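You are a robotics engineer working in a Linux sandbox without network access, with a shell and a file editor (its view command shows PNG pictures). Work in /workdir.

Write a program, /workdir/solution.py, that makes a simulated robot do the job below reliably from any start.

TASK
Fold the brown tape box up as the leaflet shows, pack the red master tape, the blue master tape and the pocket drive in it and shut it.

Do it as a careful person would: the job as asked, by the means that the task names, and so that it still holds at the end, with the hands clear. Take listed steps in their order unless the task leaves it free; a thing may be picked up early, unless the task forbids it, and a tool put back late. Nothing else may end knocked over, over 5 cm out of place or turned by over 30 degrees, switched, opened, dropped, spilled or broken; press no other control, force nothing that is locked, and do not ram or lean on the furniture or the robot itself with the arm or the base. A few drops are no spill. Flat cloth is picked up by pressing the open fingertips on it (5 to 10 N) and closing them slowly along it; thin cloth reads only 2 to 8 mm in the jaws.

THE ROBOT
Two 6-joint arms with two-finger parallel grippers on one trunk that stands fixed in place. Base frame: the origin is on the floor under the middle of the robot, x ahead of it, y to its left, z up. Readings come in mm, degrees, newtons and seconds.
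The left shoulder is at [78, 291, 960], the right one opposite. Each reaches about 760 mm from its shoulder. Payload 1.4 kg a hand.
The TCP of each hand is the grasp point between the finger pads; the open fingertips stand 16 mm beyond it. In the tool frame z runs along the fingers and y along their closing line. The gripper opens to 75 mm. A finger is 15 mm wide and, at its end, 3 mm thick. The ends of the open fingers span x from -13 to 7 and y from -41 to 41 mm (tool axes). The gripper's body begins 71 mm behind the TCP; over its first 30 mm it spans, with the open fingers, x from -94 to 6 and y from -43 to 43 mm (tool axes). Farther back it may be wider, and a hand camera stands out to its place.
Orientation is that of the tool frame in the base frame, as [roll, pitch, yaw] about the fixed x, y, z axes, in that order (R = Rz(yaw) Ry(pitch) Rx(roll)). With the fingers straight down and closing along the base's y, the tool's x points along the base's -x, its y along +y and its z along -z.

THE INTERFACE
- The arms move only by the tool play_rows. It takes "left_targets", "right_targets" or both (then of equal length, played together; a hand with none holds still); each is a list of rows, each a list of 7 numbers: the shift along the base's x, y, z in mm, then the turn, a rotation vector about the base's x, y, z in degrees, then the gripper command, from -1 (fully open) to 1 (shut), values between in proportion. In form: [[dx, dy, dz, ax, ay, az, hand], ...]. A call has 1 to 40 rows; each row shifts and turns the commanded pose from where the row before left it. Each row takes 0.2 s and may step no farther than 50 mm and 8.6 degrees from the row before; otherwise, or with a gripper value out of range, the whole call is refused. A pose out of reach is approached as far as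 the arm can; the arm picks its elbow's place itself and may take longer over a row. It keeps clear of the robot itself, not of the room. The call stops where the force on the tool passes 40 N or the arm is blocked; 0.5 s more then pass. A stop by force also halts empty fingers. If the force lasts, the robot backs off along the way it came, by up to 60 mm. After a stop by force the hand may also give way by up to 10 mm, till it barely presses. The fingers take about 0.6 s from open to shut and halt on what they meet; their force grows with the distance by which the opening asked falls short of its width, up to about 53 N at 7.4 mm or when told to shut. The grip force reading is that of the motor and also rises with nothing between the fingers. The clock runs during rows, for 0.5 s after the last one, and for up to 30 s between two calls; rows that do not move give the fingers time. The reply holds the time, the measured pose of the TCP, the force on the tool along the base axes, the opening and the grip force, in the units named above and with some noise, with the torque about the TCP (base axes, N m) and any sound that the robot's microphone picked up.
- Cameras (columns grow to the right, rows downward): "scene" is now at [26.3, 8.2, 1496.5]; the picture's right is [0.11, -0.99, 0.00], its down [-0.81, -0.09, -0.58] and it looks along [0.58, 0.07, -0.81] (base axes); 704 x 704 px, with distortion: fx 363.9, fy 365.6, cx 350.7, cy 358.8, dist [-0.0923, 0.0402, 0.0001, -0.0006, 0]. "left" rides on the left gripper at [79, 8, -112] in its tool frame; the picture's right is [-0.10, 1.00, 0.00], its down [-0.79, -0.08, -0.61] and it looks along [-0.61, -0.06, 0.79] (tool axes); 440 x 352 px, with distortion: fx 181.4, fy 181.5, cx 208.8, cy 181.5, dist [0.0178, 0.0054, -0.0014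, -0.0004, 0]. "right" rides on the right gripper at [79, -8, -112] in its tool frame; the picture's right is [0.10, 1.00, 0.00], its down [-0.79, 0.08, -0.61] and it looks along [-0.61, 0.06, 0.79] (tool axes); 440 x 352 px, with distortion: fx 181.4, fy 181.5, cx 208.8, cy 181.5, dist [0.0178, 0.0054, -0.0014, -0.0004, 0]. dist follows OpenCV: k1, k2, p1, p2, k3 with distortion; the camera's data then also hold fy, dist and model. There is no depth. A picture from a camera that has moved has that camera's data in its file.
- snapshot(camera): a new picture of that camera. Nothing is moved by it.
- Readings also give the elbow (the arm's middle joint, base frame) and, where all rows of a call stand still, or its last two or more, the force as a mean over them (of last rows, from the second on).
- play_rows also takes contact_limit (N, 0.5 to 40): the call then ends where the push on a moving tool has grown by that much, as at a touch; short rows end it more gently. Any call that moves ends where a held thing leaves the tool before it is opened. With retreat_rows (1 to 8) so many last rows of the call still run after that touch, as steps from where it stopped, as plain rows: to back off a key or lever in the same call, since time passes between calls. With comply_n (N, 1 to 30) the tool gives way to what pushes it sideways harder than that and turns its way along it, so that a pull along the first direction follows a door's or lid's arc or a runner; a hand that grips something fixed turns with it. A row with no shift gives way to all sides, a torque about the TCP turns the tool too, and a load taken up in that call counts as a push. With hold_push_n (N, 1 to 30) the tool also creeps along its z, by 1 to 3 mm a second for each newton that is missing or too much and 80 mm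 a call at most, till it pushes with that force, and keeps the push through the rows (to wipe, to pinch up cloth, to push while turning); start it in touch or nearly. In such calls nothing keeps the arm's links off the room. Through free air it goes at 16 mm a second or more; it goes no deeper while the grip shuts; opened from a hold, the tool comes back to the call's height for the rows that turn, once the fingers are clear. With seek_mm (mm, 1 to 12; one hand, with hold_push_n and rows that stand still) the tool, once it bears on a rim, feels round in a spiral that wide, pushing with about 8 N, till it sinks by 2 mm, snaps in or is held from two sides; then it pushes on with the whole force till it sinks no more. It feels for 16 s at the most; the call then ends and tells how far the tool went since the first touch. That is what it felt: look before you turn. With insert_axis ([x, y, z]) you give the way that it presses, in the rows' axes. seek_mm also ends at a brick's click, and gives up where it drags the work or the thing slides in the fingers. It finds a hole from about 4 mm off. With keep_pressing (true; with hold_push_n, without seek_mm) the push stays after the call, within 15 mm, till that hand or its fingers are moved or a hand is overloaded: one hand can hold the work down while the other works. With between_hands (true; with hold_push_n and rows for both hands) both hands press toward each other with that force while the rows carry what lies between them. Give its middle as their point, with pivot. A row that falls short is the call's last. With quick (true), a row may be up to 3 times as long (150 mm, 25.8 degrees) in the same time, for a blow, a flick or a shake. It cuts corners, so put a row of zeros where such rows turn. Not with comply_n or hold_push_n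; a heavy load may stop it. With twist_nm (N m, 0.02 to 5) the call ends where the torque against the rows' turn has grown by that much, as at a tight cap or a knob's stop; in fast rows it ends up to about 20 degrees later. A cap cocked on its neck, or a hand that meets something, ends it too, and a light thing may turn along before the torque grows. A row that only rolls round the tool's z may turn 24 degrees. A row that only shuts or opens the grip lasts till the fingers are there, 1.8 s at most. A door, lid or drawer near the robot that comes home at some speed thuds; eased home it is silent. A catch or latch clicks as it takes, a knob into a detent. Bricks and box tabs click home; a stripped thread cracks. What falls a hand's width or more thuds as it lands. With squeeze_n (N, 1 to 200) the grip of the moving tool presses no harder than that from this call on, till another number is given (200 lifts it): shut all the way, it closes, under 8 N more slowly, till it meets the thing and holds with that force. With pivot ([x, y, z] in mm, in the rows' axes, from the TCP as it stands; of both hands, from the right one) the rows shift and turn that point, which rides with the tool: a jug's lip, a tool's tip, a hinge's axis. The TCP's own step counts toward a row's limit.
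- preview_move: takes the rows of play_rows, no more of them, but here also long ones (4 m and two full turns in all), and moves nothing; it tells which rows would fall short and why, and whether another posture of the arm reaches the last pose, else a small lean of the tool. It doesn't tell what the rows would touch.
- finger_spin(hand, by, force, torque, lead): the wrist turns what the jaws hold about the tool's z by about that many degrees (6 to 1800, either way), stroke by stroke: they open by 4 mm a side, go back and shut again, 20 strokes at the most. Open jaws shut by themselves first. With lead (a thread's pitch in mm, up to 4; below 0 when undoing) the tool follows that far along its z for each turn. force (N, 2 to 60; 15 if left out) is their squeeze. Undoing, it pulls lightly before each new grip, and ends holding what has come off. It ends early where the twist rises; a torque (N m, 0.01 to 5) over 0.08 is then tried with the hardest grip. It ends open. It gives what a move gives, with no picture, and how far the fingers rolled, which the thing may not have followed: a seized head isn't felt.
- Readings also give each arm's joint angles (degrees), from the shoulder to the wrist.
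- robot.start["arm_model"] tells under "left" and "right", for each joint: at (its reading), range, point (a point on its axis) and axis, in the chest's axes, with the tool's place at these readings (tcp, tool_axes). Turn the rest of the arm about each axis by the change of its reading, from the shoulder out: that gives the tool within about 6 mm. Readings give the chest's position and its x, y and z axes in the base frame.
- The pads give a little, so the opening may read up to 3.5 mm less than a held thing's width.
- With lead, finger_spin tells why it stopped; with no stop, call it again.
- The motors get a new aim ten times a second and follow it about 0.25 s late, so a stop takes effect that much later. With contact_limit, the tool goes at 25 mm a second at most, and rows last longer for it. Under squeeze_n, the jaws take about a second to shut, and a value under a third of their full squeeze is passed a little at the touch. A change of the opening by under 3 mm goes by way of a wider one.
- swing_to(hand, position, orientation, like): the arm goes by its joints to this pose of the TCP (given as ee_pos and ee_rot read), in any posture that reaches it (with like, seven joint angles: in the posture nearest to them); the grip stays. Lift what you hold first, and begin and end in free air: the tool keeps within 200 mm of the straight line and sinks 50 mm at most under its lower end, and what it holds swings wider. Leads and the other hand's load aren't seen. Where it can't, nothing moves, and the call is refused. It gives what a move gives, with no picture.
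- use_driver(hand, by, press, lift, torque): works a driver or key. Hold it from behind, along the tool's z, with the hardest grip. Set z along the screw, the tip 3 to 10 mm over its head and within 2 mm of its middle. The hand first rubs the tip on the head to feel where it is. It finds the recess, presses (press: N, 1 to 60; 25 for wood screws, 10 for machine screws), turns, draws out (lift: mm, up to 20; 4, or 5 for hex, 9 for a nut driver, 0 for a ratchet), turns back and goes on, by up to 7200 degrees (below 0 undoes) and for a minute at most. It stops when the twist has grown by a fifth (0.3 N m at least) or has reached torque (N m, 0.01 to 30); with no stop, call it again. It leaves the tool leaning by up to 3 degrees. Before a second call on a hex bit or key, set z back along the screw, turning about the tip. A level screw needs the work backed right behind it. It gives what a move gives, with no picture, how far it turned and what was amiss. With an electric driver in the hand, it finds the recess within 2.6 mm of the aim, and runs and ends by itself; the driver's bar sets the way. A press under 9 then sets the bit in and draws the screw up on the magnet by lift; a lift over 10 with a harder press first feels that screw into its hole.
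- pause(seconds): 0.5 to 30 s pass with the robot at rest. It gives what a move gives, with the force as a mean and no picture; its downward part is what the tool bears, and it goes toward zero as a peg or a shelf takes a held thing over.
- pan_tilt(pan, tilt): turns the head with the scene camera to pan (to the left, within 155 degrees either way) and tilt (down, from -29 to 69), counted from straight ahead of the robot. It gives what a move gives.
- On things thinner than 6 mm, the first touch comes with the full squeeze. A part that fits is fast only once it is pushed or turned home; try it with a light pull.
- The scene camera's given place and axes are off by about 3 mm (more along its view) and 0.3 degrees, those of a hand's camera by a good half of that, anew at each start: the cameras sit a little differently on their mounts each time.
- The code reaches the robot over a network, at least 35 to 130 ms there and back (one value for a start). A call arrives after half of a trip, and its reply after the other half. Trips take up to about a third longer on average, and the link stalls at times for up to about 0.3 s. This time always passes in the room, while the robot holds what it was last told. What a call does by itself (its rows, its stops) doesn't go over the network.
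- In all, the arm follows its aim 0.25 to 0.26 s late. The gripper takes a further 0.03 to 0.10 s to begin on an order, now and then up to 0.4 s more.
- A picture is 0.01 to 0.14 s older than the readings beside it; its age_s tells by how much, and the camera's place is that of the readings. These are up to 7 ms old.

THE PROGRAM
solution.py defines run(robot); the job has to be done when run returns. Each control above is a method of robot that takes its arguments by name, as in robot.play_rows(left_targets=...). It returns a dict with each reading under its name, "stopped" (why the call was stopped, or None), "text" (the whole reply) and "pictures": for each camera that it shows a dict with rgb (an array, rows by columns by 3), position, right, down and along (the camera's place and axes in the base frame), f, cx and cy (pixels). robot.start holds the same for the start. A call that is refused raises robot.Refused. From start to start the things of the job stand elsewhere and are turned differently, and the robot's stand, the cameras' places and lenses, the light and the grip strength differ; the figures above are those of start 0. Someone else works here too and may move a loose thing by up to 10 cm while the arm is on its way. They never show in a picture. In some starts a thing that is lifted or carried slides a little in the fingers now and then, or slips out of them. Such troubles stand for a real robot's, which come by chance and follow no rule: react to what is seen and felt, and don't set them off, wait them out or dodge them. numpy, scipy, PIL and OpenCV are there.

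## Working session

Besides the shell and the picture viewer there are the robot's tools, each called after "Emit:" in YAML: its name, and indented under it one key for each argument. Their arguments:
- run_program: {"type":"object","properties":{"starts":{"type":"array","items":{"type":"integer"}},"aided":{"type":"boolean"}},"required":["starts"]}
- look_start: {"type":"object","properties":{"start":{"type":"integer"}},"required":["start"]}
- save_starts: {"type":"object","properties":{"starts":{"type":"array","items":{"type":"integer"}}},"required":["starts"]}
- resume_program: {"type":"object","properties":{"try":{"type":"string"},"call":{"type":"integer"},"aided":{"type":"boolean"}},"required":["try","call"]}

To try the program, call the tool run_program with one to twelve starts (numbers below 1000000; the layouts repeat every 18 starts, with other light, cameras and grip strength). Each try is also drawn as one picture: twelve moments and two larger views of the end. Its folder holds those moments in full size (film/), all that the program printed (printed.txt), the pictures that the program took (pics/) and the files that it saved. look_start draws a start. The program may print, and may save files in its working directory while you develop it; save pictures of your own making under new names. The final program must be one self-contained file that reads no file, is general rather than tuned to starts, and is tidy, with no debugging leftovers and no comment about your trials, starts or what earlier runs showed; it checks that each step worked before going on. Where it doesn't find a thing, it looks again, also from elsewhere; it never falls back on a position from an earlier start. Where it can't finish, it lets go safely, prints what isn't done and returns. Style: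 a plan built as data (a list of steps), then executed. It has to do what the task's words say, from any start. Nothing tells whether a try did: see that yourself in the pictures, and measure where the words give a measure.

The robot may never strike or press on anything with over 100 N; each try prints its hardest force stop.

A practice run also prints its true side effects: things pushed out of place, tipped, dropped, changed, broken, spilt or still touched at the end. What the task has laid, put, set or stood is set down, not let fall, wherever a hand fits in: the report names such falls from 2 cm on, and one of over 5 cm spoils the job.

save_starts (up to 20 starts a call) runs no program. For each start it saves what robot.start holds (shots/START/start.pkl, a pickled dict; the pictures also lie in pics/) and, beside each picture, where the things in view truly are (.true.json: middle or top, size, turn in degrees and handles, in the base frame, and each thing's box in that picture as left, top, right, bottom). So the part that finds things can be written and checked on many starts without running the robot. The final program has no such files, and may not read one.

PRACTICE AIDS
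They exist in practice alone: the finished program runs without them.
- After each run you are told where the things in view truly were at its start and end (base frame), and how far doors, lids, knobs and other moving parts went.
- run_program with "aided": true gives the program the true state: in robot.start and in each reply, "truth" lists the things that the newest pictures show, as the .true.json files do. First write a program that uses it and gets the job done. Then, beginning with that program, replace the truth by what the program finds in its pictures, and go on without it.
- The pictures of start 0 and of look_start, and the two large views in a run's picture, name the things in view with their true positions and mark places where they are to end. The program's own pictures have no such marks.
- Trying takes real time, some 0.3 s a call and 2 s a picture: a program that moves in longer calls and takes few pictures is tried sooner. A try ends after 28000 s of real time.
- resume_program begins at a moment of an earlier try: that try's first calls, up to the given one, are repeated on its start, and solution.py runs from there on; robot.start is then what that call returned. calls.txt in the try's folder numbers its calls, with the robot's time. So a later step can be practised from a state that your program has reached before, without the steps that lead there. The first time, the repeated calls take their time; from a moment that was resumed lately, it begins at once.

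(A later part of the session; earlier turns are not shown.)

```bash
cd /workdir; ls; wc -l src/*.py dev/*.py; cat src/p1_core.py
```

```text
__pycache__
dev
pics
runs
shots
solution.py
src
start0
tab.py
  181 src/p1_core.py
  172 src/p2_rig.py
   56 src/p3_box.py
  178 src/p5_skills.py
    6 src/p6_plan.py
   57 src/zz_dev.py
   51 dev/ba.py
   22 dev/cam.py
   30 dev/common.py
  163 dev/core.py
   37 dev/dry.py
   13 dev/e1.py
   42 dev/e10.py
   29 dev/e11.py
   37 dev/e12.py
   20 dev/e2.py
   18 dev/e3.py
   17 dev/e4.py
   28 dev/e5.py
   17 dev/e6.py
   28 dev/e7.py
   25 dev/e8.py
   23 dev/e9.py
   18 dev/f1.py
   14 dev/f2.py
    6 dev/f3.py
   23 dev/fitk.py
   63 dev/flatfit.py
   12 dev/hv.py
   41 dev/kin.py
   53 dev/lib0.py
   37 dev/lib1.py
   21 dev/model.py
    8 dev/mont.py
   83 dev/rig0.py
   15 dev/t.py
 1644 total
import copy

import numpy as np
import cv2
from scipy.spatial.transform import Rotation
from scipy.ndimage import map_coordinates

X, Y, Z = np.eye(3)
HANDS = ("left", "right")


def vec(*values):
    return np.array(values, float)


def unit(v):
    v = np.asarray(v, float)
    return v / (np.linalg.norm(v) + 1e-12)


def turn(rotvec):
    """Rotation matrix of a rotation vector in degrees."""
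    return cv2.Rodrigues(np.radians(np.asarray(rotvec, float)))[0]


def turn_of(matrix):
    """Rotation vector, in degrees, of a rotation matrix."""
    return Rotation.from_matrix(matrix).as_rotvec(degrees=True)


def rx(a):
    return turn(X * a)


def ry(a):
    return turn(Y * a)


def rz(a):
    return turn(Z * a)


def sind(a):
    return np.sin(np.radians(a))


def cosd(a):
    return np.cos(np.radians(a))


def atan2d(y, x):
    return np.degrees(np.arctan2(y, x))


def wrap(a, period=360.0):
    return (a + period / 2) % period - period / 2


DOWN = np.diag([-1.0, 1.0, -1.0])


# ---------------------------------------------------------------- arm kinematics

SHOULDER_OUT, UPPER_ARM, FOREARM, ELBOW_BEND, WRIST = 20.0, 264.0, 252.2, 13.76, 74.0
TCP_FROM_WRIST = vec(44.0, 0, 166.3)
JOINT_LOW = vec(-100, -60, 24, -84.5, 6, -114.5)
JOINT_HIGH = vec(100, 112, 168, 84.5, 174, 114.5)


def side_of(hand):
    return 1.0 if hand == "left" else -1.0


def shoulder(hand):
    return vec(60, 300 * side_of(hand), 960)


def forward(hand, q):
    """TCP, tool axes, and a point and the axis of each joint."""
    s = side_of(hand)
    plane = rz(-s * q[0])
    p2 = shoulder(hand) + plane @ X * SHOULDER_OUT
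    along = lambda a: plane @ vec(sind(a), 0, cosd(a))
    p3 = p2 + UPPER_ARM * along(q[1])
    p4 = p3 + FOREARM * along(q[1] + q[2] - ELBOW_BEND)
    pitch = q[1] + q[2] + q[3]
    p5 = p4 + WRIST * along(pitch)
    wrist = plane @ ry(pitch)
    R = wrist @ rx(s * (90 - q[4])) @ rz(-s * q[5])
    axes = [-s * Z, plane @ Y, plane @ Y, plane @ Y, -s * wrist @ X, -s * R @ Z]
    return p5 + R @ TCP_FROM_WRIST, R, np.array([shoulder(hand), p2, p3, p4, p5, p5]), np.array(axes)


def inverse(hand, p, R):
    """Joint angles for a pose, and by how much (mm or degrees) the pose is beyond the limits."""
    s = side_of(hand)
    w = p - R @ TCP_FROM_WRIST - shoulder(hand)
    azimuth = atan2d(w[1], w[0])
    local = rz(-azimuth) @ R
    pitch = atan2d(local[0, 2], local[2, 2]) % 360
    lean = -np.degrees(np.arcsin(np.clip(local[1, 2], -1, 1)))
    roll = atan2d(local[1, 0], local[1, 1])
    r = np.hypot(w[0], w[1]) - SHOULDER_OUT - WRIST * sind(pitch)
    h = w[2] - WRIST * cosd(pitch)
    d = np.hypot(r, h)
    bend = np.degrees(np.arccos(np.clip((d * d - UPPER_ARM ** 2 - FOREARM ** 2) / (2 * UPPER_ARM * FOREARM), -1, 1)))
    q2 = atan2d(r, h) - atan2d(FOREARM * sind(bend), UPPER_ARM + FOREARM * cosd(bend))
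    q3 = bend + ELBOW_BEND
    q = vec(-s * azimuth, q2, q3, wrap(pitch - q2 - q3), 90 - s * lean, -s * roll)
    excess = max(np.max(JOINT_LOW - q), np.max(q - JOINT_HIGH)) + max(0.0, d - UPPER_ARM - FOREARM)
    return q, excess


def nearest_joints(hand, p, R, point):
    """Joint angles that put a point of the tool at p; its orientation gives way at the limits."""
    q, excess = inverse(hand, p - R @ point, R)
    if excess <= 0:
        return q
    q = np.clip(q, JOINT_LOW, JOINT_HIGH)
    for _ in range(25):
        tcp, now, at, axes = forward(hand, q)
        here = tcp + now @ point
        error = np.r_[p - here, 0.25 * turn_of(R @ now.T)]
        J = np.vstack([np.radians(np.cross(axes, here - at)).T, 0.25 * axes.T])
        free = np.ones(6, bool)
        for _ in range(3):
            step = np.linalg.solve((J * free).T @ (J * free) + 0.02 * np.eye(6), (J * free).T @ error)
            free &= ~(((q <= JOINT_LOW) & (step < 0)) | ((q >= JOINT_HIGH) & (step > 0)))
        step *= free * min(1.0, 10 / (np.abs(step).max() + 1e-9))
        q = np.clip(q + step, JOINT_LOW, JOINT_HIGH)
        if np.abs(step).max() < 0.02:
            break
    return q


def weight_torques(hand, q):
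    """Torque of the arm's own weight, in N m, about its three pitch joints."""
    tcp, R, at, axes = forward(hand, q)
    centres = np.array([(at[1] + at[2]) / 2, (at[2] + at[3]) / 2, at[4], tcp + R @ vec(-40, 0, -100)])
    weights = 9.81e-3 * vec(1.2, 0.9, 0.7, 0.9)
    outward = np.cross(axes[1], Z)
    return vec(*[weights[j:] @ ((centres[j:] - at[j + 1]) @ outward) for j in range(3)])


def bent(hand, q, errors):
    """True joint angles for read ones; errors holds six offsets and three compliances."""
    sag = np.zeros(6)
    sag[1:4] = errors[6:9] * weight_torques(hand, q)
    return q + errors[:6] + sag


def true_pose(hand, q, errors):
    tcp, R, _, _ = forward(hand, bent(hand, q, errors))
    return tcp + errors[9:12], R


def joints_for(hand, p, R, point, errors):
    """Read joint angles at which a point of the tool is truly at p."""
    q = np.clip(inverse(hand, p - R @ point, R)[0], JOINT_LOW, JOINT_HIGH)
    for _ in range(2):
        tcp, axes, _, _ = forward(hand, q)
        true_tcp, true_axes = true_pose(hand, q, errors)
        shift = true_tcp + true_axes @ point - tcp - axes @ point
        q = nearest_joints(hand, p - shift, axes @ true_axes.T @ R, point)
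    return q


class Frame:
    """An origin and axes in the base frame."""

    def __init__(self, origin, axes):
        self.origin, self.axes = np.asarray(origin, float), axes

    def at(self, x, y, z=0.0):
        return self.origin + self.axes @ vec(x, y, z)

    def local(self, points):
        return (points - self.origin) @ self.axes

    def child(self, x, y, yaw):
        return Frame(self.at(x, y), self.axes @ rz(yaw))
```

```bash
cd /workdir; cat src/p2_rig.py src/p3_box.py
```

```text
# ---------------------------------------------------------------- moving the arms

TABLE = 750.0
OPEN = 75.0
TIP = vec(0, 0, 16)
COMPLIANCE = vec(0.72, 0.72, 0.72, 5.7, 5.7, 5.7)       # degrees per N m
STICTION = vec(0.22, 0.33, 0.33, 0.22, 0.28, 0.3)       # degrees that a joint trails its order
PARKED = {"left": vec(190, 440, 990), "right": vec(190, -440, 990)}


class Trouble(Exception):
    """A step did not go as planned."""


def fingertip(side, opening):
    """The inner edge of one fingertip in the tool frame; side is the sign of its y."""
    return vec(0, side * opening / 2, 16)


class Goal:
    """Where a point of the tool is to be, the opening ordered, and the forces to exert.

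    The joints are soft, so a force is exerted by ordering them beyond the pose by what it bends them.
    loads lists pairs of a point of the tool and a force along the base axes.
    """

    def __init__(self, place, axes, opening, point=TIP, loads=(), pace=25.0, rows=1):
        self.place, self.axes, self.opening, self.point = np.asarray(place, float), axes, opening, point
        self.force = sum((np.asarray(f, float) for _, f in loads), np.zeros(3))
        self.torque = sum((np.cross(axes @ (at - point), f) for at, f in loads), np.zeros(3))
        self.pace, self.rows = pace, rows

    def but(self, **changes):
        other = copy.copy(self)
        other.__dict__.update(changes)
        return other

    def about(self, point):
        """The same goal, told for another point of the tool."""
        shift = self.axes @ (point - self.point)
        return self.but(place=self.place + shift, point=point, torque=self.torque - np.cross(shift, self.force))

    def eased(self, rows=3):
        return self.but(force=np.zeros(3), torque=np.zeros(3), rows=rows)

    def toward(self, other, share):
        mixed = {name: getattr(self, name) + share * (getattr(other, name) - getattr(self, name))
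                 for name in ("place", "opening", "point", "force", "torque")}
        return other.but(axes=turn(share * turn_of(other.axes @ self.axes.T)) @ self.axes, **mixed)


class Rig:
    """Moves the hands to true poses, given the errors of the arms' readings."""

    def __init__(self, robot):
        self.robot = robot
        self.reading = robot.start
        self.errors = {hand: np.zeros(12) for hand in HANDS}
        self.ordered, self.wanted, self.drift, self.goal = {}, {}, {}, {}
        for hand in HANDS:
            self.restart(hand, min(OPEN, self.width(hand)))

    def restart(self, hand, opening):
        """Takes the measured pose for the ordered one."""
        self.ordered[hand] = self.wanted[hand] = self.joints(hand)
        self.drift[hand] = np.zeros(6)
        self.goal[hand] = Goal(self.where(hand), self.pose(hand)[1], opening)

    def joints(self, hand):
        return np.array(self.reading[hand + "_joint angles"])[[0, 1, 3, 4, 5, 6]]

    def width(self, hand):
        return self.reading[hand + "_grip_width"]

    def force(self, hand):
        return np.array(self.reading[hand + "_contact_force"])

    def pose(self, hand):
        return true_pose(hand, self.joints(hand), self.errors[hand])

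    def where(self, hand, point=TIP):
        tcp, axes = self.pose(hand)
        return tcp + axes @ point

    def joints_at(self, hand, goal):
        return joints_for(hand, goal.place, goal.axes, goal.point, self.errors[hand])

    def order_for(self, hand, goal):
        """The joint angles to order for a goal, allowing for its loads and for friction."""
        q = self.joints_at(hand, goal)
        self.drift[hand] = np.clip(self.drift[hand] + (q - self.wanted[hand]) / 0.6, -1, 1)
        self.wanted[hand] = q
        tcp, R, at, axes = forward(hand, q)
        torques = (np.cross(axes, tcp + R @ goal.point - at) @ goal.force + axes @ goal.torque) / 1000
        return np.clip(q + COMPLIANCE * torques + STICTION * self.drift[hand], JOINT_LOW - 0.3, JOINT_HIGH + 0.3)

    def line(self, hand, goals):
        """Goals, one a row, along straight lines through the given ones."""
        steps, last = [], self.goal[hand]
        for goal in goals:
            if np.abs(goal.point - last.point)[[0, 2]].max() > 0.1:
                last = last.about(goal.point)
            turned = np.linalg.norm(turn_of(goal.axes @ last.axes.T))
            moved = np.linalg.norm(goal.place - last.place)
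            count = int(np.ceil(max(goal.rows, moved / goal.pace, turned / min(7.0, goal.pace / 2.5)) - 1e-6))
            steps += [last.toward(goal, i / count) for i in range(1, count + 1)]
            last = goal
        return steps

    def swing(self, hand, goal, height):
        """Goals that rise to a height over the table, turn the wrist the way that it can, and sink to a goal."""
        start = self.goal[hand].eased(1).about(goal.point)
        ends = [g.but(place=vec(*g.place[:2], max(g.place[2], TABLE + height)), pace=40.0) for g in (start, goal)]
        first, last = (self.joints_at(hand, g) for g in ends)
        count = int(np.ceil(max(1, np.linalg.norm(ends[1].place - ends[0].place) / 40, np.abs(last - first)[3:].max() / 7)))
        across = [ends[0].toward(ends[1], i / count).but(
            axes=true_pose(hand, first + (last - first) * i / count, self.errors[hand])[1], pace=45.0, rows=1)
            for i in range(1, count + 1)]
        return ends[:1] * int(ends[0].place[2] > start.place[2] + 1) + across + [goal]

    def move(self, squeeze=None, **ways):
        """Takes the hands through their lists of goals, together."""
        steps = {hand: self.line(hand, goals) for hand, goals in ways.items()}
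        rows = {hand: [] for hand in ways}
        for i in range(max(map(len, steps.values()))):
            orders, parts = {}, 1
            for hand in ways:
                self.goal[hand] = steps[hand][min(i, len(steps[hand]) - 1)]
                orders[hand] = self.order_for(hand, self.goal[hand])
                (a, A), (b, B) = (forward(hand, q)[:2] for q in (self.ordered[hand], orders[hand]))
                parts = max(parts, np.linalg.norm(b - a) / 48, np.linalg.norm(turn_of(B @ A.T)) / 8.3)
            for hand in ways:
                poses = [forward(hand, q)[:2] for q in np.linspace(self.ordered[hand], orders[hand], int(np.ceil(parts)) + 1)]
                grip = float(np.clip(1 - 2 * self.goal[hand].opening / OPEN, -1, 1))
                rows[hand] += [[*map(float, b - a), *map(float, turn_of(B @ A.T)), grip]
                               for (a, A), (b, B) in zip(poses, poses[1:])]
                self.ordered[hand] = orders[hand]
        options = {} if squeeze is None else {"squeeze_n": squeeze}
        for i in range(0, max(map(len, rows.values())), 40):
            self.reading = self.robot.play_rows(**{hand + "_targets": r[i:i + 40] for hand, r in rows.items()}, **options)
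            reasons = [str(why) for key, why in self.reading.items() if why and (key == "stopped" or "reach" in key)]
            if reasons:
                self.back_off()
                raise Trouble("a move was stopped: " + reasons[0])

    def back_off(self):
        """After a stop the ordered poses are unknown: lets go, lifts the hands clear and measures where they hang."""
        for hand in HANDS:
            low = self.where(hand)[2] < TABLE + 120
            opening = min(OPEN, self.width(hand) + 14) if low else self.goal[hand].opening
            grip = float(1 - 2 * opening / OPEN)
            away = 5.0 if self.where(hand)[0] < 300 else 0.0
            rows = [[0, 0, 0, 0, 0, 0, grip]] * 2 + [[away, 0, 13, 0, 0, 0, grip]] * (5 if low else 1) + [[0, 0, 0, 0, 0, 0, grip]] * 2
            before = self.joints(hand)
            self.reading = self.robot.play_rows(**{hand + "_targets": rows})
            self.restart(hand, opening)
            self.drift[hand] = np.clip((self.joints(hand) - before) / 0.6, -1, 1)
            self.ordered[hand] = self.ordered[hand] + STICTION * self.drift[hand]

    def go(self, hand, *goals, squeeze=None):
        self.move(squeeze, **{hand: goals})

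    def travel(self, height=90.0, **goals):
        self.move(200, **{hand: self.swing(hand, goal, height) for hand, goal in goals.items()})

    def wait(self, seconds):
        self.reading = self.robot.pause(seconds=seconds)

    def park(self, *hands):
        self.travel(130.0, **{hand: Goal(PARKED[hand], DOWN, OPEN) for hand in hands})


# ---------------------------------------------------------------- the box

CARD = 3.0


def mirrored(half):
    return half + [(-x, y) for x, y in half[::-1]]


def box_panels():
    """For each panel of the flat blank: its parent, a point and the axis of its crease, and its outline.

    The box's x runs across it, away from the robot; its y runs from the front wall to the lid.
    """
    panels = {}

    def add(name, parent, pivot, axis, outline):
        panels[name] = (parent, vec(*pivot, 0), vec(*axis, 0), np.array([(x, y, 0.0) for x, y in outline]))

    add("base", None, (0, 0), (1, 0), mirrored([(91.5, -97), (91.5, 96)]))
    add("front wall", "base", (0, -97), (-1, 0), mirrored([(93, -148), (93, -97)]))
    add("wall top", "front wall", (0, -148), (-1, 0), mirrored([(90, -154.5), (90, -148)]))
    add("inner wall", "wall top", (0, -154.5), (-1, 0),
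        mirrored([(32, -204.5), (33, -207.5), (67, -207.5), (68, -204.5), (87, -204.5), (89.5, -154.5)]))
    add("back wall", "base", (0, 96), (1, 0), mirrored([(92, 96), (92, 147)]))
    add("lid", "back wall", (0, 147), (1, 0), mirrored([(87.5, 147), (87.5, 331)]))
    add("flap", "lid", (0, 331), (1, 0), mirrored([(82, 331), (71, 371)]))
    for s, name in ((1, "far"), (-1, "near")):
        def sided(outline):
            return [(s * x, y) for x, y in outline][::s]
        add(name + " side", "base", (s * 91.5, 0), (0, -s), sided([(91.5, -93.5), (143, -93.5), (143, 93), (91.5, 93)]))
        add(name + " front ear", name + " side", (0, -93.5), (-1, 0),
            sided([(94.5, -154), (131.5, -154), (141.5, -134), (141.5, -93.5), (94.5, -93.5)]))
        add(name + " back ear", name + " side", (0, 93), (1, 0),
            sided([(94.5, 93), (141.1, 93), (141.1, 131.5), (131.3, 151), (94.5, 151)]))
        add(name + " wing", "lid", (s * 86.5, 0), (0, -s),
            sided([(86.5, 151), (104, 160), (119, 178), (130, 199), (130, 306), (86.5, 323)]))
    return panels


PANELS = box_panels()
CREASES = [name for name in PANELS if name != "base"]


class Box:
    """Where the box lies (x, y, yaw) and how far each panel is folded."""

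    def __init__(self):
        self.pose = np.zeros(3)
        self.angles = dict.fromkeys(CREASES, 0.0)

    @property
    def frame(self):
        return Frame(vec(*self.pose[:2], TABLE), rz(self.pose[2]))
```

```bash
cd /workdir; cat src/p5_skills.py src/p6_plan.py
```

```text
# ---------------------------------------------------------------- skills

def press_down(rig, hand, goal, force, loads=None):
    """Sinks gently from above a goal and builds up a push."""
    loaded = Goal(goal.place, goal.axes, goal.opening, goal.point, loads or [(goal.point, -force * Z)], rows=4)
    return [goal.but(place=goal.place + 12 * Z, pace=16.0), goal.but(pace=6.0), loaded]


def lift_off(rig, hand, height=30.0):
    goal = rig.goal[hand].eased()
    return [goal, goal.but(place=goal.place + 8 * Z, rows=1), goal.but(place=goal.place + height * Z, rows=1)]


def slide(rig, hand, goal, shift, push, grip):
    """Presses the fingertips on a flat thing and drags it along; grip is the share of the push that friction takes."""
    rig.travel(**{hand: goal.but(place=goal.place + 35 * Z)})
    pulling = goal.but(force=push * (grip * unit(shift) - Z), rows=2)
    end = pulling.but(place=goal.place + shift, pace=12.0)
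    rig.go(hand, *press_down(rig, hand, goal, push), pulling, end, end.but(rows=2))
    tell(JOB, hand, 'slide')
    here = rig.where(hand, goal.point)
    rig.go(hand, end.but(place=vec(*here[:2], goal.place[2]), force=-push * Z, rows=2))
    rig.go(hand, *lift_off(rig, hand))


def shift_box(job, hand, spot, spin, pose, height=30.0):
    """Takes the box by a standing wall and slides it to a pose."""
    rig, start = job.rig, job.box.pose.copy()
    count = int(max(2, np.linalg.norm(pose[:2] - start[:2]) / 40, abs(pose[2] - start[2]) / 6))
    frames = [Frame(vec(*p[:2], TABLE), rz(p[2])) for p in np.linspace(start, pose, count + 1)]
    path = [Goal(f.at(*spot, height), f.axes @ rz(spin) @ DOWN, 0, pace=16.0) for f in frames]
    rig.travel(**{hand: path[0].but(place=path[0].place + 40 * Z, opening=40)})
    rig.go(hand, path[0].but(opening=40))
    rig.go(hand, path[0].but(rows=1), path[0].but(rows=3), *path[1:], path[-1].but(rows=2))
    tell(job, hand, 'shift')
    rig.go(hand, path[-1].but(opening=40, rows=2), path[-1].but(opening=40, place=path[-1].place + 45 * Z))


class Pinch:
    """Folds a panel with one hand: one fingertip presses the card inside the crease, the other takes the panel's edge."""

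    def __init__(self, job, hand, crease, span, spin):
        self.job, self.rig, self.hand, self.span = job, job.rig, hand, span
        self.spec = crease, spin
        self.first = 25 if span > 53 else 13

    def aim(self):
        crease, spin = self.spec
        box = self.job.box.frame
        self.frame = box.child(*crease)
        self.upright = box.axes @ rz(spin) @ DOWN
        self.outer = np.sign(self.upright[:, 1] @ self.frame.axes[:, 0])

    def goal(self, inset, tilt, width, order, push=0.0, inward=0.0, outer=0.0, height=0.0, **timing):
        """The inner fingertip stands inset from the crease; the hand leans inward by tilt."""
        out, along = self.frame.axes[:, 0], self.frame.axes[:, 1]
        tips = [fingertip(side * self.outer, width) for side in (-1, 1)]
        return Goal(self.frame.at(-inset, 0, height), turn(-tilt * along) @ self.upright, order, tips[0],
                    [(tips[0], -push * Z - inward * out), (tips[1], -outer * Z)], **timing)

    def seat(self, inset, width, outer=4.0):
        self.rig.go(self.hand, self.goal(inset, -3, width, width, height=9, pace=16.0), self.goal(inset, -3, width, width, pace=5.0),
                    self.goal(inset, -3, width, width, 10, outer=outer, rows=2), self.goal(inset, -3, width, width, PUSH, outer=outer, rows=3), squeeze=200)

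    def leave(self, inset, tilt):
        """Opens the jaws as the hand comes upright, so that the panel springs back freely."""
        width = self.rig.width(self.hand)
        self.rig.goal[self.hand] = self.goal(inset, tilt, width, width, PUSH * .8)
        self.rig.go(self.hand, self.goal(inset, tilt / 2, OPEN, OPEN, PUSH * .5, rows=4, pace=16.0), self.goal(inset, 0, OPEN, OPEN, 0, rows=2, pace=16.0),
                    self.goal(inset, -3, OPEN, OPEN, height=9))

    def tell(self, tag):
        w = self.rig.width(self.hand)
        say(tag, 'in', self.frame.local(self.rig.where(self.hand, fingertip(-self.outer, w)))[::2], 'out', self.frame.local(self.rig.where(self.hand, fingertip(self.outer, w)))[::2], 'w', w, 'F', (self.frame.axes.T @ self.rig.force(self.hand)).round().astype(int)[::2], REC.angles())

    def width_for(self, inset, bend, tilt):
        """The opening at which the outer finger holds the panel at an angle, by its edge or, farther on, by its face."""
        if bend <= 90 + tilt:
            return self.span * cosd(bend - tilt) + inset * cosd(tilt) + 1.5 * sind(bend - 2 * tilt)
        return (inset * sind(bend) + 1.5 * cosd(bend) + 1.5) / sind(bend - tilt)

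    def close_to(self, inset, bends, lean):
        for bend in bends:
            tilt = np.clip(bend - 65, 0, lean)
            width = min(OPEN, self.width_for(inset, bend, tilt))
            yield self.goal(inset, tilt, width, width - 1, PUSH, 3, pace=12.0)

    def stroke(self, angle, target, lean):
        """Bends a panel on from its set angle, to target degrees if it stands steep enough for that."""
        rig, hand = self.rig, self.hand
        edge = self.span * cosd(angle)
        inset = min(50.0, OPEN - 5 - edge)
        self.seat(inset, OPEN, 4.0 * (angle < 8))
        if angle < 55:
            tilt = self.first if angle < 1.5 else lean
            bend = tilt + np.degrees(np.arcsin(min(1.0, sind(angle) + inset / self.span * sind(tilt))))
            width = self.width_for(inset, bend, tilt)
            shut = self.goal(inset, -3, inset + edge, width - 9, PUSH, 1, 3 * (angle < 8))
            rig.go(hand, shut, shut.but(rows=3), squeeze=11)
            self.tell('shut')
            tilted = self.goal(inset, tilt, width, width - 9, PUSH, 3, pace=6.5)
            rig.go(hand, tilted, tilted.but(rows=1 if angle < 12 or angle > 30 else 10))
            self.tell('tilt %.0f %.0f' % (bend, width))
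            bends = np.linspace(bend + 8, 125, 3) if bend - tilt > 58 and bend < 115 else []
        else:
            tilt, bends = lean, np.r_[np.linspace(angle + 10, 75 + lean, 5), np.linspace(90 + lean, target, 4)]
        way = list(self.close_to(inset, bends, lean))
        if way:
            rig.goal[hand] = rig.goal[hand].but(opening=rig.width(hand) - 1)
            rig.go(hand, *way, way[-1].but(rows=8 if angle < 55 else 24), squeeze=200 if angle >= 55 else 25)
            self.tell('over %.0f' % way[-1].opening)
        self.leave(inset, tilt)


PUSH = 24.0


def hold_down(job, hand, y, push=18.0, lean=12.0):
    """Presses the shut fingertips on the box, the hand leaning away from the other one."""
    box = job.box.frame
    goal = Goal(box.at(0, y, 1), box.axes @ rx(-side_of(hand) * lean) @ DOWN, 0)
    job.rig.travel(**{hand: goal.but(place=goal.place + 60 * Z)})
    job.rig.go(hand, *press_down(job.rig, hand, goal, push))


def fold_ear(job, hand, side, end, start, target):
    """Sweeps an ear round its crease with the shut fingers; side and end are the signs of its x and y."""
    rig, box = job.rig, job.box.frame
    axes, middle, half = box.axes @ DOWN, vec(-8, 0, 16), vec(15, 9, 0)

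    def goal(angle, gap=0.0, push=0.0, height=33.0):
        along, outward = vec(-side * sind(angle), end * cosd(angle), 0), vec(side * cosd(angle), end * sind(angle), 0)
        place = vec(side * 91.5, end * 93.5, height) + 38 * along + (1.5 + gap + np.abs(outward) @ half) * outward
        return Goal(box.at(*place), axes, 0, middle, [(middle, -push * box.axes @ outward)], pace=14.0)
    rig.travel(**{hand: goal(start, 10, height=70)}, height=75.0)
    rig.go(hand, goal(start, 10), *[goal(angle, push=2.5) for angle in np.linspace(start, target, 11)], goal(target, push=2.5).but(rows=12))
    tell(job, hand, 'ear')
    rig.go(hand, *[goal(angle, 3) for angle in np.linspace(target, 80, 5)[1:]], goal(80, 3, height=70).but(pace=25.0))


def roll_front(job):
    rig, box = job.rig, job.box.frame

    def lifting(y, z, width, force=(0, 0), lean=35.0):
        point = vec(0, width / 2 + 4, 16)
        return Goal(box.at(0, y, z), box.axes @ rx(lean) @ DOWN, width, point, [(point, box.axes @ vec(0, *force))], pace=12.0)

    def rolling(y, z, lean, width, push, angle):
        outer, inner = fingertip(-1, width), fingertip(1, width)
        force = push * box.axes @ vec(0, -sind(angle), -cosd(angle))
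        return Goal(box.at(0, y, z), box.axes @ rx(lean) @ DOWN, width, outer, [(inner, force), (outer, -force * vec(1, 1, 0))], pace=10.0)
    rig.travel(right=lifting(-218, 50, 0), height=75.0)
    rig.go("right", lifting(-218, 9, 0), lifting(-200, 9, 0, (1, 0)))
    tell(job, 'right', 'under')
    for y, z, force in ((-185, 13, (3, 2)), (-170, 19, (4, 2)), (-155, 24, (5, 3)), (-140, 30, (5, 4)), (-125, 36, (6, 4)), (-110, 40, (7, 2)), (-99, 42, (8, 0))):
        rig.go("right", lifting(y, z, 0, force).but(rows=2))
        tell(job, 'right', 'lift')
    rig.go("right", lifting(-99, 42, 0, (8, 0)).but(rows=10)); REC.snapshot(camera='scene')
    rig.go("right", lifting(-125, 45, 0, (3, 0)), lifting(-135, 66, 0, (0, 0)))
    tell(job, 'right', 'back')
    rig.go("right", lifting(-110, 70, 30, (4, 0)))
    tell(job, 'right', 'lift')
    rig.go("right", lifting(-85, 70, 45, (4, -2)))
    tell(job, 'right', 'lift')
    rig.go("right", lifting(-62, 67, 50, (4, -4)))
    tell(job, 'right', 'up'); REC.snapshot(camera='scene')
    rig.go("right", rolling(-100, 30, 31, 47, 10, 0))
    tell(job, 'right', 'level')
    rig.go("right", rolling(-100, 28, 15, 40, 12, 25), rolling(-100, 27, 2, 33, 13, 45))
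    tell(job, 'right', '45'); REC.snapshot(camera='scene')
    rig.go("right", rolling(-100, 20, 0, 22, 13, 70), rolling(-99, 16, 0, 14, 10, 80))
    tell(job, 'right', '80')
    rig.go("right", rolling(-99, 14, 0, 9, 0, 90).but(opening=0, rows=5))
    tell(job, 'right', 'shut')
    rig.go("right", rolling(-105, 14, 0, 21, 0, 90).but(rows=3), rolling(-105, 80, 0, 21, 0, 90).but(pace=25.0))
    tell(job, 'right', 'off')


class Job:
    def __init__(self, robot):
        self.rig = Rig(robot)
        self.box = Box()
```

```bash
cd /workdir; cat src/zz_dev.py dev/common.py dev/f3.py dev/mk.sh dev/last.sh dev/dry.py
```

```text
# ================================================================ DEV
import pickle, time, os, glob, traceback
np.set_printoptions(suppress=True, precision=1, linewidth=220)
CAL={'left':vec(0.04,0.14,0.42,2.73,0.65,1.93,0.03,0.23,0.31,22.4,.6,2.7),'right':vec(-0.15,-0.11,-0.79,1.62,0.16,1.13,0.03,0.25,0.72,8.9,.4,2.1)}
NAMES={'right side':'far side','left side':'near side','right front ear':'far front ear','left front ear':'near front ear','right back ear':'far back ear','left back ear':'near back ear','right lid wing':'far wing','left lid wing':'near wing','lid flap':'flap'}
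SHORT={'far side':'fS','near side':'nS','far front ear':'fFE','near front ear':'nFE','far back ear':'fBE','near back ear':'nBE','far wing':'fW','near wing':'nW','flap':'fl','front wall':'FW','wall top':'WT','inner wall':'IW','back wall':'BW','lid':'lid'}
class Rec:
    def __init__(s,r,n0=0):
        s._r=r; s.start=r.start; s.Refused=r.Refused; s.n0=n0; s.log=[('start',{},{k:v for k,v in r.start.items() if k!='pictures'})]; s.f=open('log.txt','w'); s.truth={}; s.items=[]; s.fresh=set(); s.see(r.start)
    def see(s,o):
        T=o.get('truth') or []
        if T: s.fresh=set(); s.items=[t for t in T if 'box' not in t['name']]
        for t in T:
            n=t['name'].replace('brown tape box','').strip(); n=NAMES.get(n,n); s.truth[n]=t; s.fresh.add(n)
    def __getattr__(s,n):
        def f(**k):
            t0=time.time(); o=getattr(s._r,n)(**k); o['wall']=time.time()-t0; s.log.append((n,k,{a:b for a,b in o.items() if a!='pictures'})); s.see(o); return o
        return f
    def n(s): return s.n0+len(s.log)-1
    def p(s,*a): print('#%d'%s.n(),*a,file=s.f,flush=True)
    def save(s): s.p('wall %.0f'%sum(l[2].get('wall',0) for l in s.log),'sim',s.log[-1][2].get('time')); pickle.dump(s.log,open('log.pkl','wb'))
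    def angles(s):
        b=s.truth.get('')
        if not b: return ''
        return 'box(%d,%d,%d)%d/%d '%(*b['centre'][:2],b['centre'][2]-751,b['yaw'],b['tilt'])+' '.join('%s=%.0f'%(SHORT[k],t['now']) for k,t in s.truth.items() if k in s.fresh and abs(t.get('now',0))>.7)
REC=None
def say(*a): REC.p(*a)
def tell(job,hand,tag='',frame=None):
    rig=job.rig;f=frame or job.box.frame;g=rig.goal[hand]
    say(tag,hand[0],'want',f.local(g.place).round().astype(int),'is',f.local(rig.where(hand,g.point)).round().astype(int),'F',(f.axes.T@rig.force(hand)).round().astype(int),'w',rig.width(hand),REC.angles(),[l[:60] for l in rig.reading['text'].split('\n') if not l.startswith(('left','right','time','chest','head','stop'))] or '')
def true_look(job,*a,**k):
    REC.snapshot(camera='scene');true_update(job)
def true_update(job):
    b=REC.truth['']
    job.box.pose=vec(*b['centre'][:2],b['yaw'])
    for n,t in REC.truth.items():
        if 'now' in t: job.box.angles[n]=t['now']
class PK(pickle.Pickler):
    def persistent_id(s,o):
        if isinstance(o,type) and globals().get(o.__name__) is o and o.__module__==Job.__module__: return o.__name__
        if o is REC: return 'REC'
class UPK(pickle.Unpickler):
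    def persistent_load(s,n): return globals()[n]
def load_state(): return UPK(open(glob.glob('/workdir/runs/%03d_*%s'%(RESUME[0],RESUME[2] if len(RESUME)>2 else ''))[0]+'/state_%d.pkl'%RESUME[1],'rb')).load()
def mark(job,name):
    reading=job.rig.reading;job.rig.reading={k:v for k,v in reading.items() if k!='pictures'}
    f=open('state_%d.pkl'%REC.n(),'wb');PK(f).dump(({k:v for k,v in job.__dict__.items() if k!='pics'},REC.truth));f.close();say('=====',name,'t=%.0f'%reading['time'])
def run(robot):
    global REC,JOB
    REC=Rec(robot,RESUME[1] if RESUME else 0);JOB=job=Job(REC)
    if RESUME:
        d,t=load_state();job.__dict__.update(d);REC.truth={**t,**REC.truth}
    try: main(job)
    except Exception: say(traceback.format_exc()[-900:])
    finally: REC.save()
DRY=False
def fold(job,name,hand,crease,span,spin,target,lean):
    P=Pinch(job,hand,crease,span,spin);true_update(job);P.aim();ang=lambda:job.box.angles[name]+(job.box.angles['wall top'] if name=='inner wall' else 0)
    job.rig.travel(**{hand:P.goal(19,-3,OPEN,OPEN,height=45+span*sind(ang()))});extra=4;full=False
    for i in range(9):
        true_update(job);P.aim();a=ang();say(name,a)
        if a>=target-(13 if 'side' in name else 4): break
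        if full: extra+=(target-a)*1.3
        try:
            P.stroke(a,target*1.5+13+extra,lean);full=a>=55
        except Trouble as e:
            say(str(e)[:100]);true_update(job);P.aim();job.rig.travel(**{hand:P.goal(19,-3,OPEN,OPEN,height=45+span*sind(ang()))})
    else: assert DRY,name
    job.rig.go(hand,*lift_off(job.rig,hand,70))
def prelude(job):
    rig=job.rig;rig.errors=CAL
    for h in HANDS: rig.restart(h,OPEN)
    rig.park(*HANDS);true_look(job)
    slide(rig,'right',Goal(vec(359,-167,750+17),rz(24)@DOWN,30),vec(40,-90,0),6,.3);rig.park('right')
def ears(job):
    rig=job.rig
    for end,hand,other in((1,'left','right'),(-1,'right','left')):
        true_update(job);hold_down(job,other,-end*125)
        for side in(1,-1):
            true_update(job);fold_ear(job,hand,side,end,0,145);say(REC.angles())
        rig.go(other,*lift_off(rig,other,70));rig.park(*HANDS);true_look(job);say(REC.angles())
def front(job):
    rig=job.rig
    fold(job,'inner wall','right',(0,-151,-90),53.5,0,15,30);rig.park('right');true_look(job);mark(job,'precreased')
    hold_down(job,'left',20,22,20);true_update(job);roll_front(job);rig.go('left',*lift_off(rig,'left',70));rig.park(*HANDS);true_look(job);say(REC.angles())
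def main(job):
    rig=job.rig;prelude(job)
    fold(job,'far side','left',(91.5,10,0),51.5,-90,90,35);true_update(job)
    shift_box(job,'left',(93,30),-90,vec(400,130,12));rig.park('left');true_look(job);mark(job,'shifted')
    fold(job,'near side','left',(-91.5,-10,180),51.5,-90,90,35);rig.park('left');true_look(job);mark(job,'near')
    ears(job);mark(job,'ears');front(job);mark(job,'front')
#!/bin/bash
# mk.sh experiment [resume tuple]
cd /workdir/src; cat p[0-9]*.py zz_dev.py ../dev/common.py ../dev/$1.py > ../solution.py; echo "RESUME=${2:-None}" >> ../solution.py; python3 -m py_compile ../solution.py
python3 ../dev/dry.py | tail -${3:-14}
#!/bin/bash
cd /workdir; R=$(ls -d runs/* | tail -1); date +%T; cat $R/log.txt; tail -5 $R/printed.txt
python3 dev/hv.py pics/a.png ${1:-3} ${2:-1.2} 0.6 $(ls $R/pics/*.png | grep -v 000_ | grep -v scene) 2>/dev/null
import pickle,json,os,sys,numpy as np
os.makedirs('/tmp/dry',exist_ok=True);os.chdir('/tmp/dry')
G={'__name__':'sol'};import types
M=types.ModuleType('sol');sys.modules['sol']=M;G=M.__dict__
exec(compile(open('/workdir/solution.py').read(),'solution.py','exec'),G)
class Mock:
    class Refused(Exception):pass
    def __init__(s):
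        s.start=pickle.load(open('/workdir/shots/14/start.pkl','rb'));T=json.load(open('/workdir/shots/14/pics/000_scene.true.json'))['things']
        if G.get('RESUME'):
            L=G['load_state']();s.start={**s.start,**L[0]['rig'].reading};T=list(L[1].values())+[t for t in T if 'box' not in t['name']]
            s.P={h:list(G['forward'](h,L[0]['rig'].ordered[h])[:2]) for h in('left','right')}
        else: s.P={h:list(G['forward'](h,np.array(s.start[h+'_joint angles'])[[0,1,3,4,5,6]])[:2]) for h in('left','right')}
        s.start['truth']=T;s.o=dict(s.start,stopped=None,text='');s.bad=0
    def play_rows(s,**k):
        o=dict(s.o)
        for h in('left','right'):
            rows=k.get(h+'_targets') or []
            assert len(rows)<=40
            for r in rows:
                assert np.linalg.norm(r[:3])<=50 and np.linalg.norm(r[3:6])<=8.6 and abs(r[6])<=1,r
                s.P[h]=[s.P[h][0]+r[:3],G['turn'](r[3:6])@s.P[h][1]];q,e=G['inverse'](h,*s.P[h])
                o[h+'_joint angles']=[*q[:2],0,*q[2:]];o[h+'_grip_width']=max(37.5*(1-r[6]),50 if r[6]==1 and k.get('squeeze_n',200)<100 else 0)
        o['time']+=.2*max(len(k.get(h+'_targets') or []) for h in('left','right'))+.6;s.o=o;return dict(o)
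    def pause(s,seconds):s.o['time']+=seconds;return dict(s.o)
    def pan_tilt(s,**k):return dict(s.o)
    def preview_move(s,**k):return dict(s.o)
    def snapshot(s,camera):return dict(pictures={camera:s.start['pictures'][camera]},truth=s.start['truth'],time=s.o['time'])
o_at=G['Rig'].joints_at;seen=set()
def joints_at(self,hand,goal):
    q=o_at(self,hand,goal);p,R=G['true_pose'](hand,q,self.errors[hand]);e=np.linalg.norm(G['turn_of'](R@goal.axes.T));d=np.linalg.norm(p+R@goal.point-goal.place)
    if (e>3 or d>2) and G['REC'].n() not in seen: seen.add(G['REC'].n());print('relaxed #%d'%G['REC'].n(),hand,goal.place.round(),'%.0f deg %.0f mm'%(e,d),q.round())
    return q
G['Rig'].joints_at=joints_at
G['DRY']=True
G['run'](Mock())
t=open('log.txt').read();print(t[t.index('Traceback'):] if 'Traceback' in t else t.splitlines()[-1])
```

```bash
cd /workdir; ls runs | tail -3; cat runs/035*/log.txt | cut -c1-220 | tail -60
```

```text
033_start14
034_start14
035_start14
#4 slide r want [  28 -332   17] is [  26 -333   16] F [0 1 6] w 29.9 box(331,69,1)7/0  
#8 far side 0.0
#10 shut in [-22.1  -5.7] out [49.8 -9.2] w 72.0 F [ 2 25] box(332,69,0)7/0 
#11 tilt 18 69 in [-26.6  -3.4] out [35.4  8.5] w 63.1 F [ 5 22] box(332,69,0)7/0 fS=3
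#12 far side 3.0
#14 shut in [-19.5  -5.7] out [51.1 -9.2] w 70.7 F [ 3 25] box(334,69,0)7/0 fS=3
#15 tilt 50 64 in [-24.4  -2.7] out [26.2 30.5] w 60.5 F [ 5 22] box(334,69,0)7/0 fS=54
#16 far side 23.7
#18 shut in [-22.1  -4.3] out [47.3 -7.4] w 69.5 F [ 2 22] box(336,69,0)7/0 fS=24
#19 tilt 76 58 in [-25.   -2.9] out [16.2 23.9] w 49.2 F [ 5 21] box(335,69,0)7/0 fS=80
#20 far side 41.6
#22 shut in [-30.6  -3.6] out [32.1 -6.7] w 62.8 F [ 0 24] box(337,69,0)7/0 fS=51
#23 tilt 125 27 in [-35.3  -1.7] out [-19.5   8.8] w 19.0 F [ 4 21] box(337,69,0)7/0 fS=137 fFE=-4 fBE=-4
#24 far side 69.3
#26 over 26 in [-54.9  -2.4] out [-33.4  12.1] w 26.0 F [ 4 25] box(331,70,0)6/0 fS=140 fFE=-11 fBE=-11
#27 far side 81.3
#31 shift l want [164  92  30] is [164  94  30] F [-1  0  0] w 2.0 box(399,129,2)12/1 fS=89 
#34 ===== shifted t=92
#35 near side 0.1
#37 shut in [-9.8 -1.9] out [56.8 -3.2] w 66.6 F [-1 27] box(396,129,0)12/0 fS=81
#38 tilt 18 69 in [-14.7  -0.2] out [47.4 14.6] w 63.9 F [ 2 24] box(396,129,0)12/0 nS=2 fS=81
#39 near side 2.3
#43 a move was stopped: stopped in row 4 (left hand): the force on the tool passed its limit at 40 N (th
#44 near side 2.4
#48 a move was stopped: stopped in row 2 (left hand): the force on the tool passed its limit at 40 N (th
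#49 near side 2.5
#53 a move was stopped: stopped in row 3 (left hand): the force on the tool passed its limit at 40 N (th
#54 near side 2.5
#56 shut in [-7.8 -1.4] out [57.9 -2.7] w 65.7 F [-1 26] box(393,129,0)12/0 nS=2 fS=81
#57 tilt 49 65 in [-13.3  -1.9] out [33.4 30.6] w 56.9 F [ 2 22] box(393,129,0)12/0 nS=48 fS=81
#58 near side 19.5
#60 shut in [-9.9 -0.2] out [53.1 -1.6] w 63.0 F [ 2 26] box(390,128,0)12/0 nS=20 fS=81
#61 tilt 70 60 in [-13.3  -1.7] out [28.4 27.8] w 51.1 F [ 4 21] box(390,128,0)12/0 nS=68 fS=81
#62 near side 34.8
#66 a move was stopped: stopped in row 4 (left hand): the force on the tool passed its limit at 40 N (th
#67 near side 34.7
#71 a move was stopped: stopped in row 3 (left hand): the force on the tool passed its limit at 40 N (th
#72 near side 34.6
#76 a move was stopped: stopped in row 2 (left hand): the force on the tool passed its limit at 40 N (th
#77 Traceback (most recent call last):
  File "solution.py", line 648, in run
    try: main(job)
         ~~~~^^^^^
  File "solution.py", line 685, in main
    fold(job,'near side','left',(-91.5,-10,180),51.5,-90,90,35);rig.park('left');true_look(job);mark(job,'near')
    ~~~~^^^^^^^^^^^^^^^^^^^^^^^^^^^^^^^^^^^^^^^^^^^^^^^^^^^^^^^
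  File "solution.py", line 663, in fold
    else: assert DRY,name
                 ^^^
AssertionError: near side

#77 wall 192 sim 183.6
```

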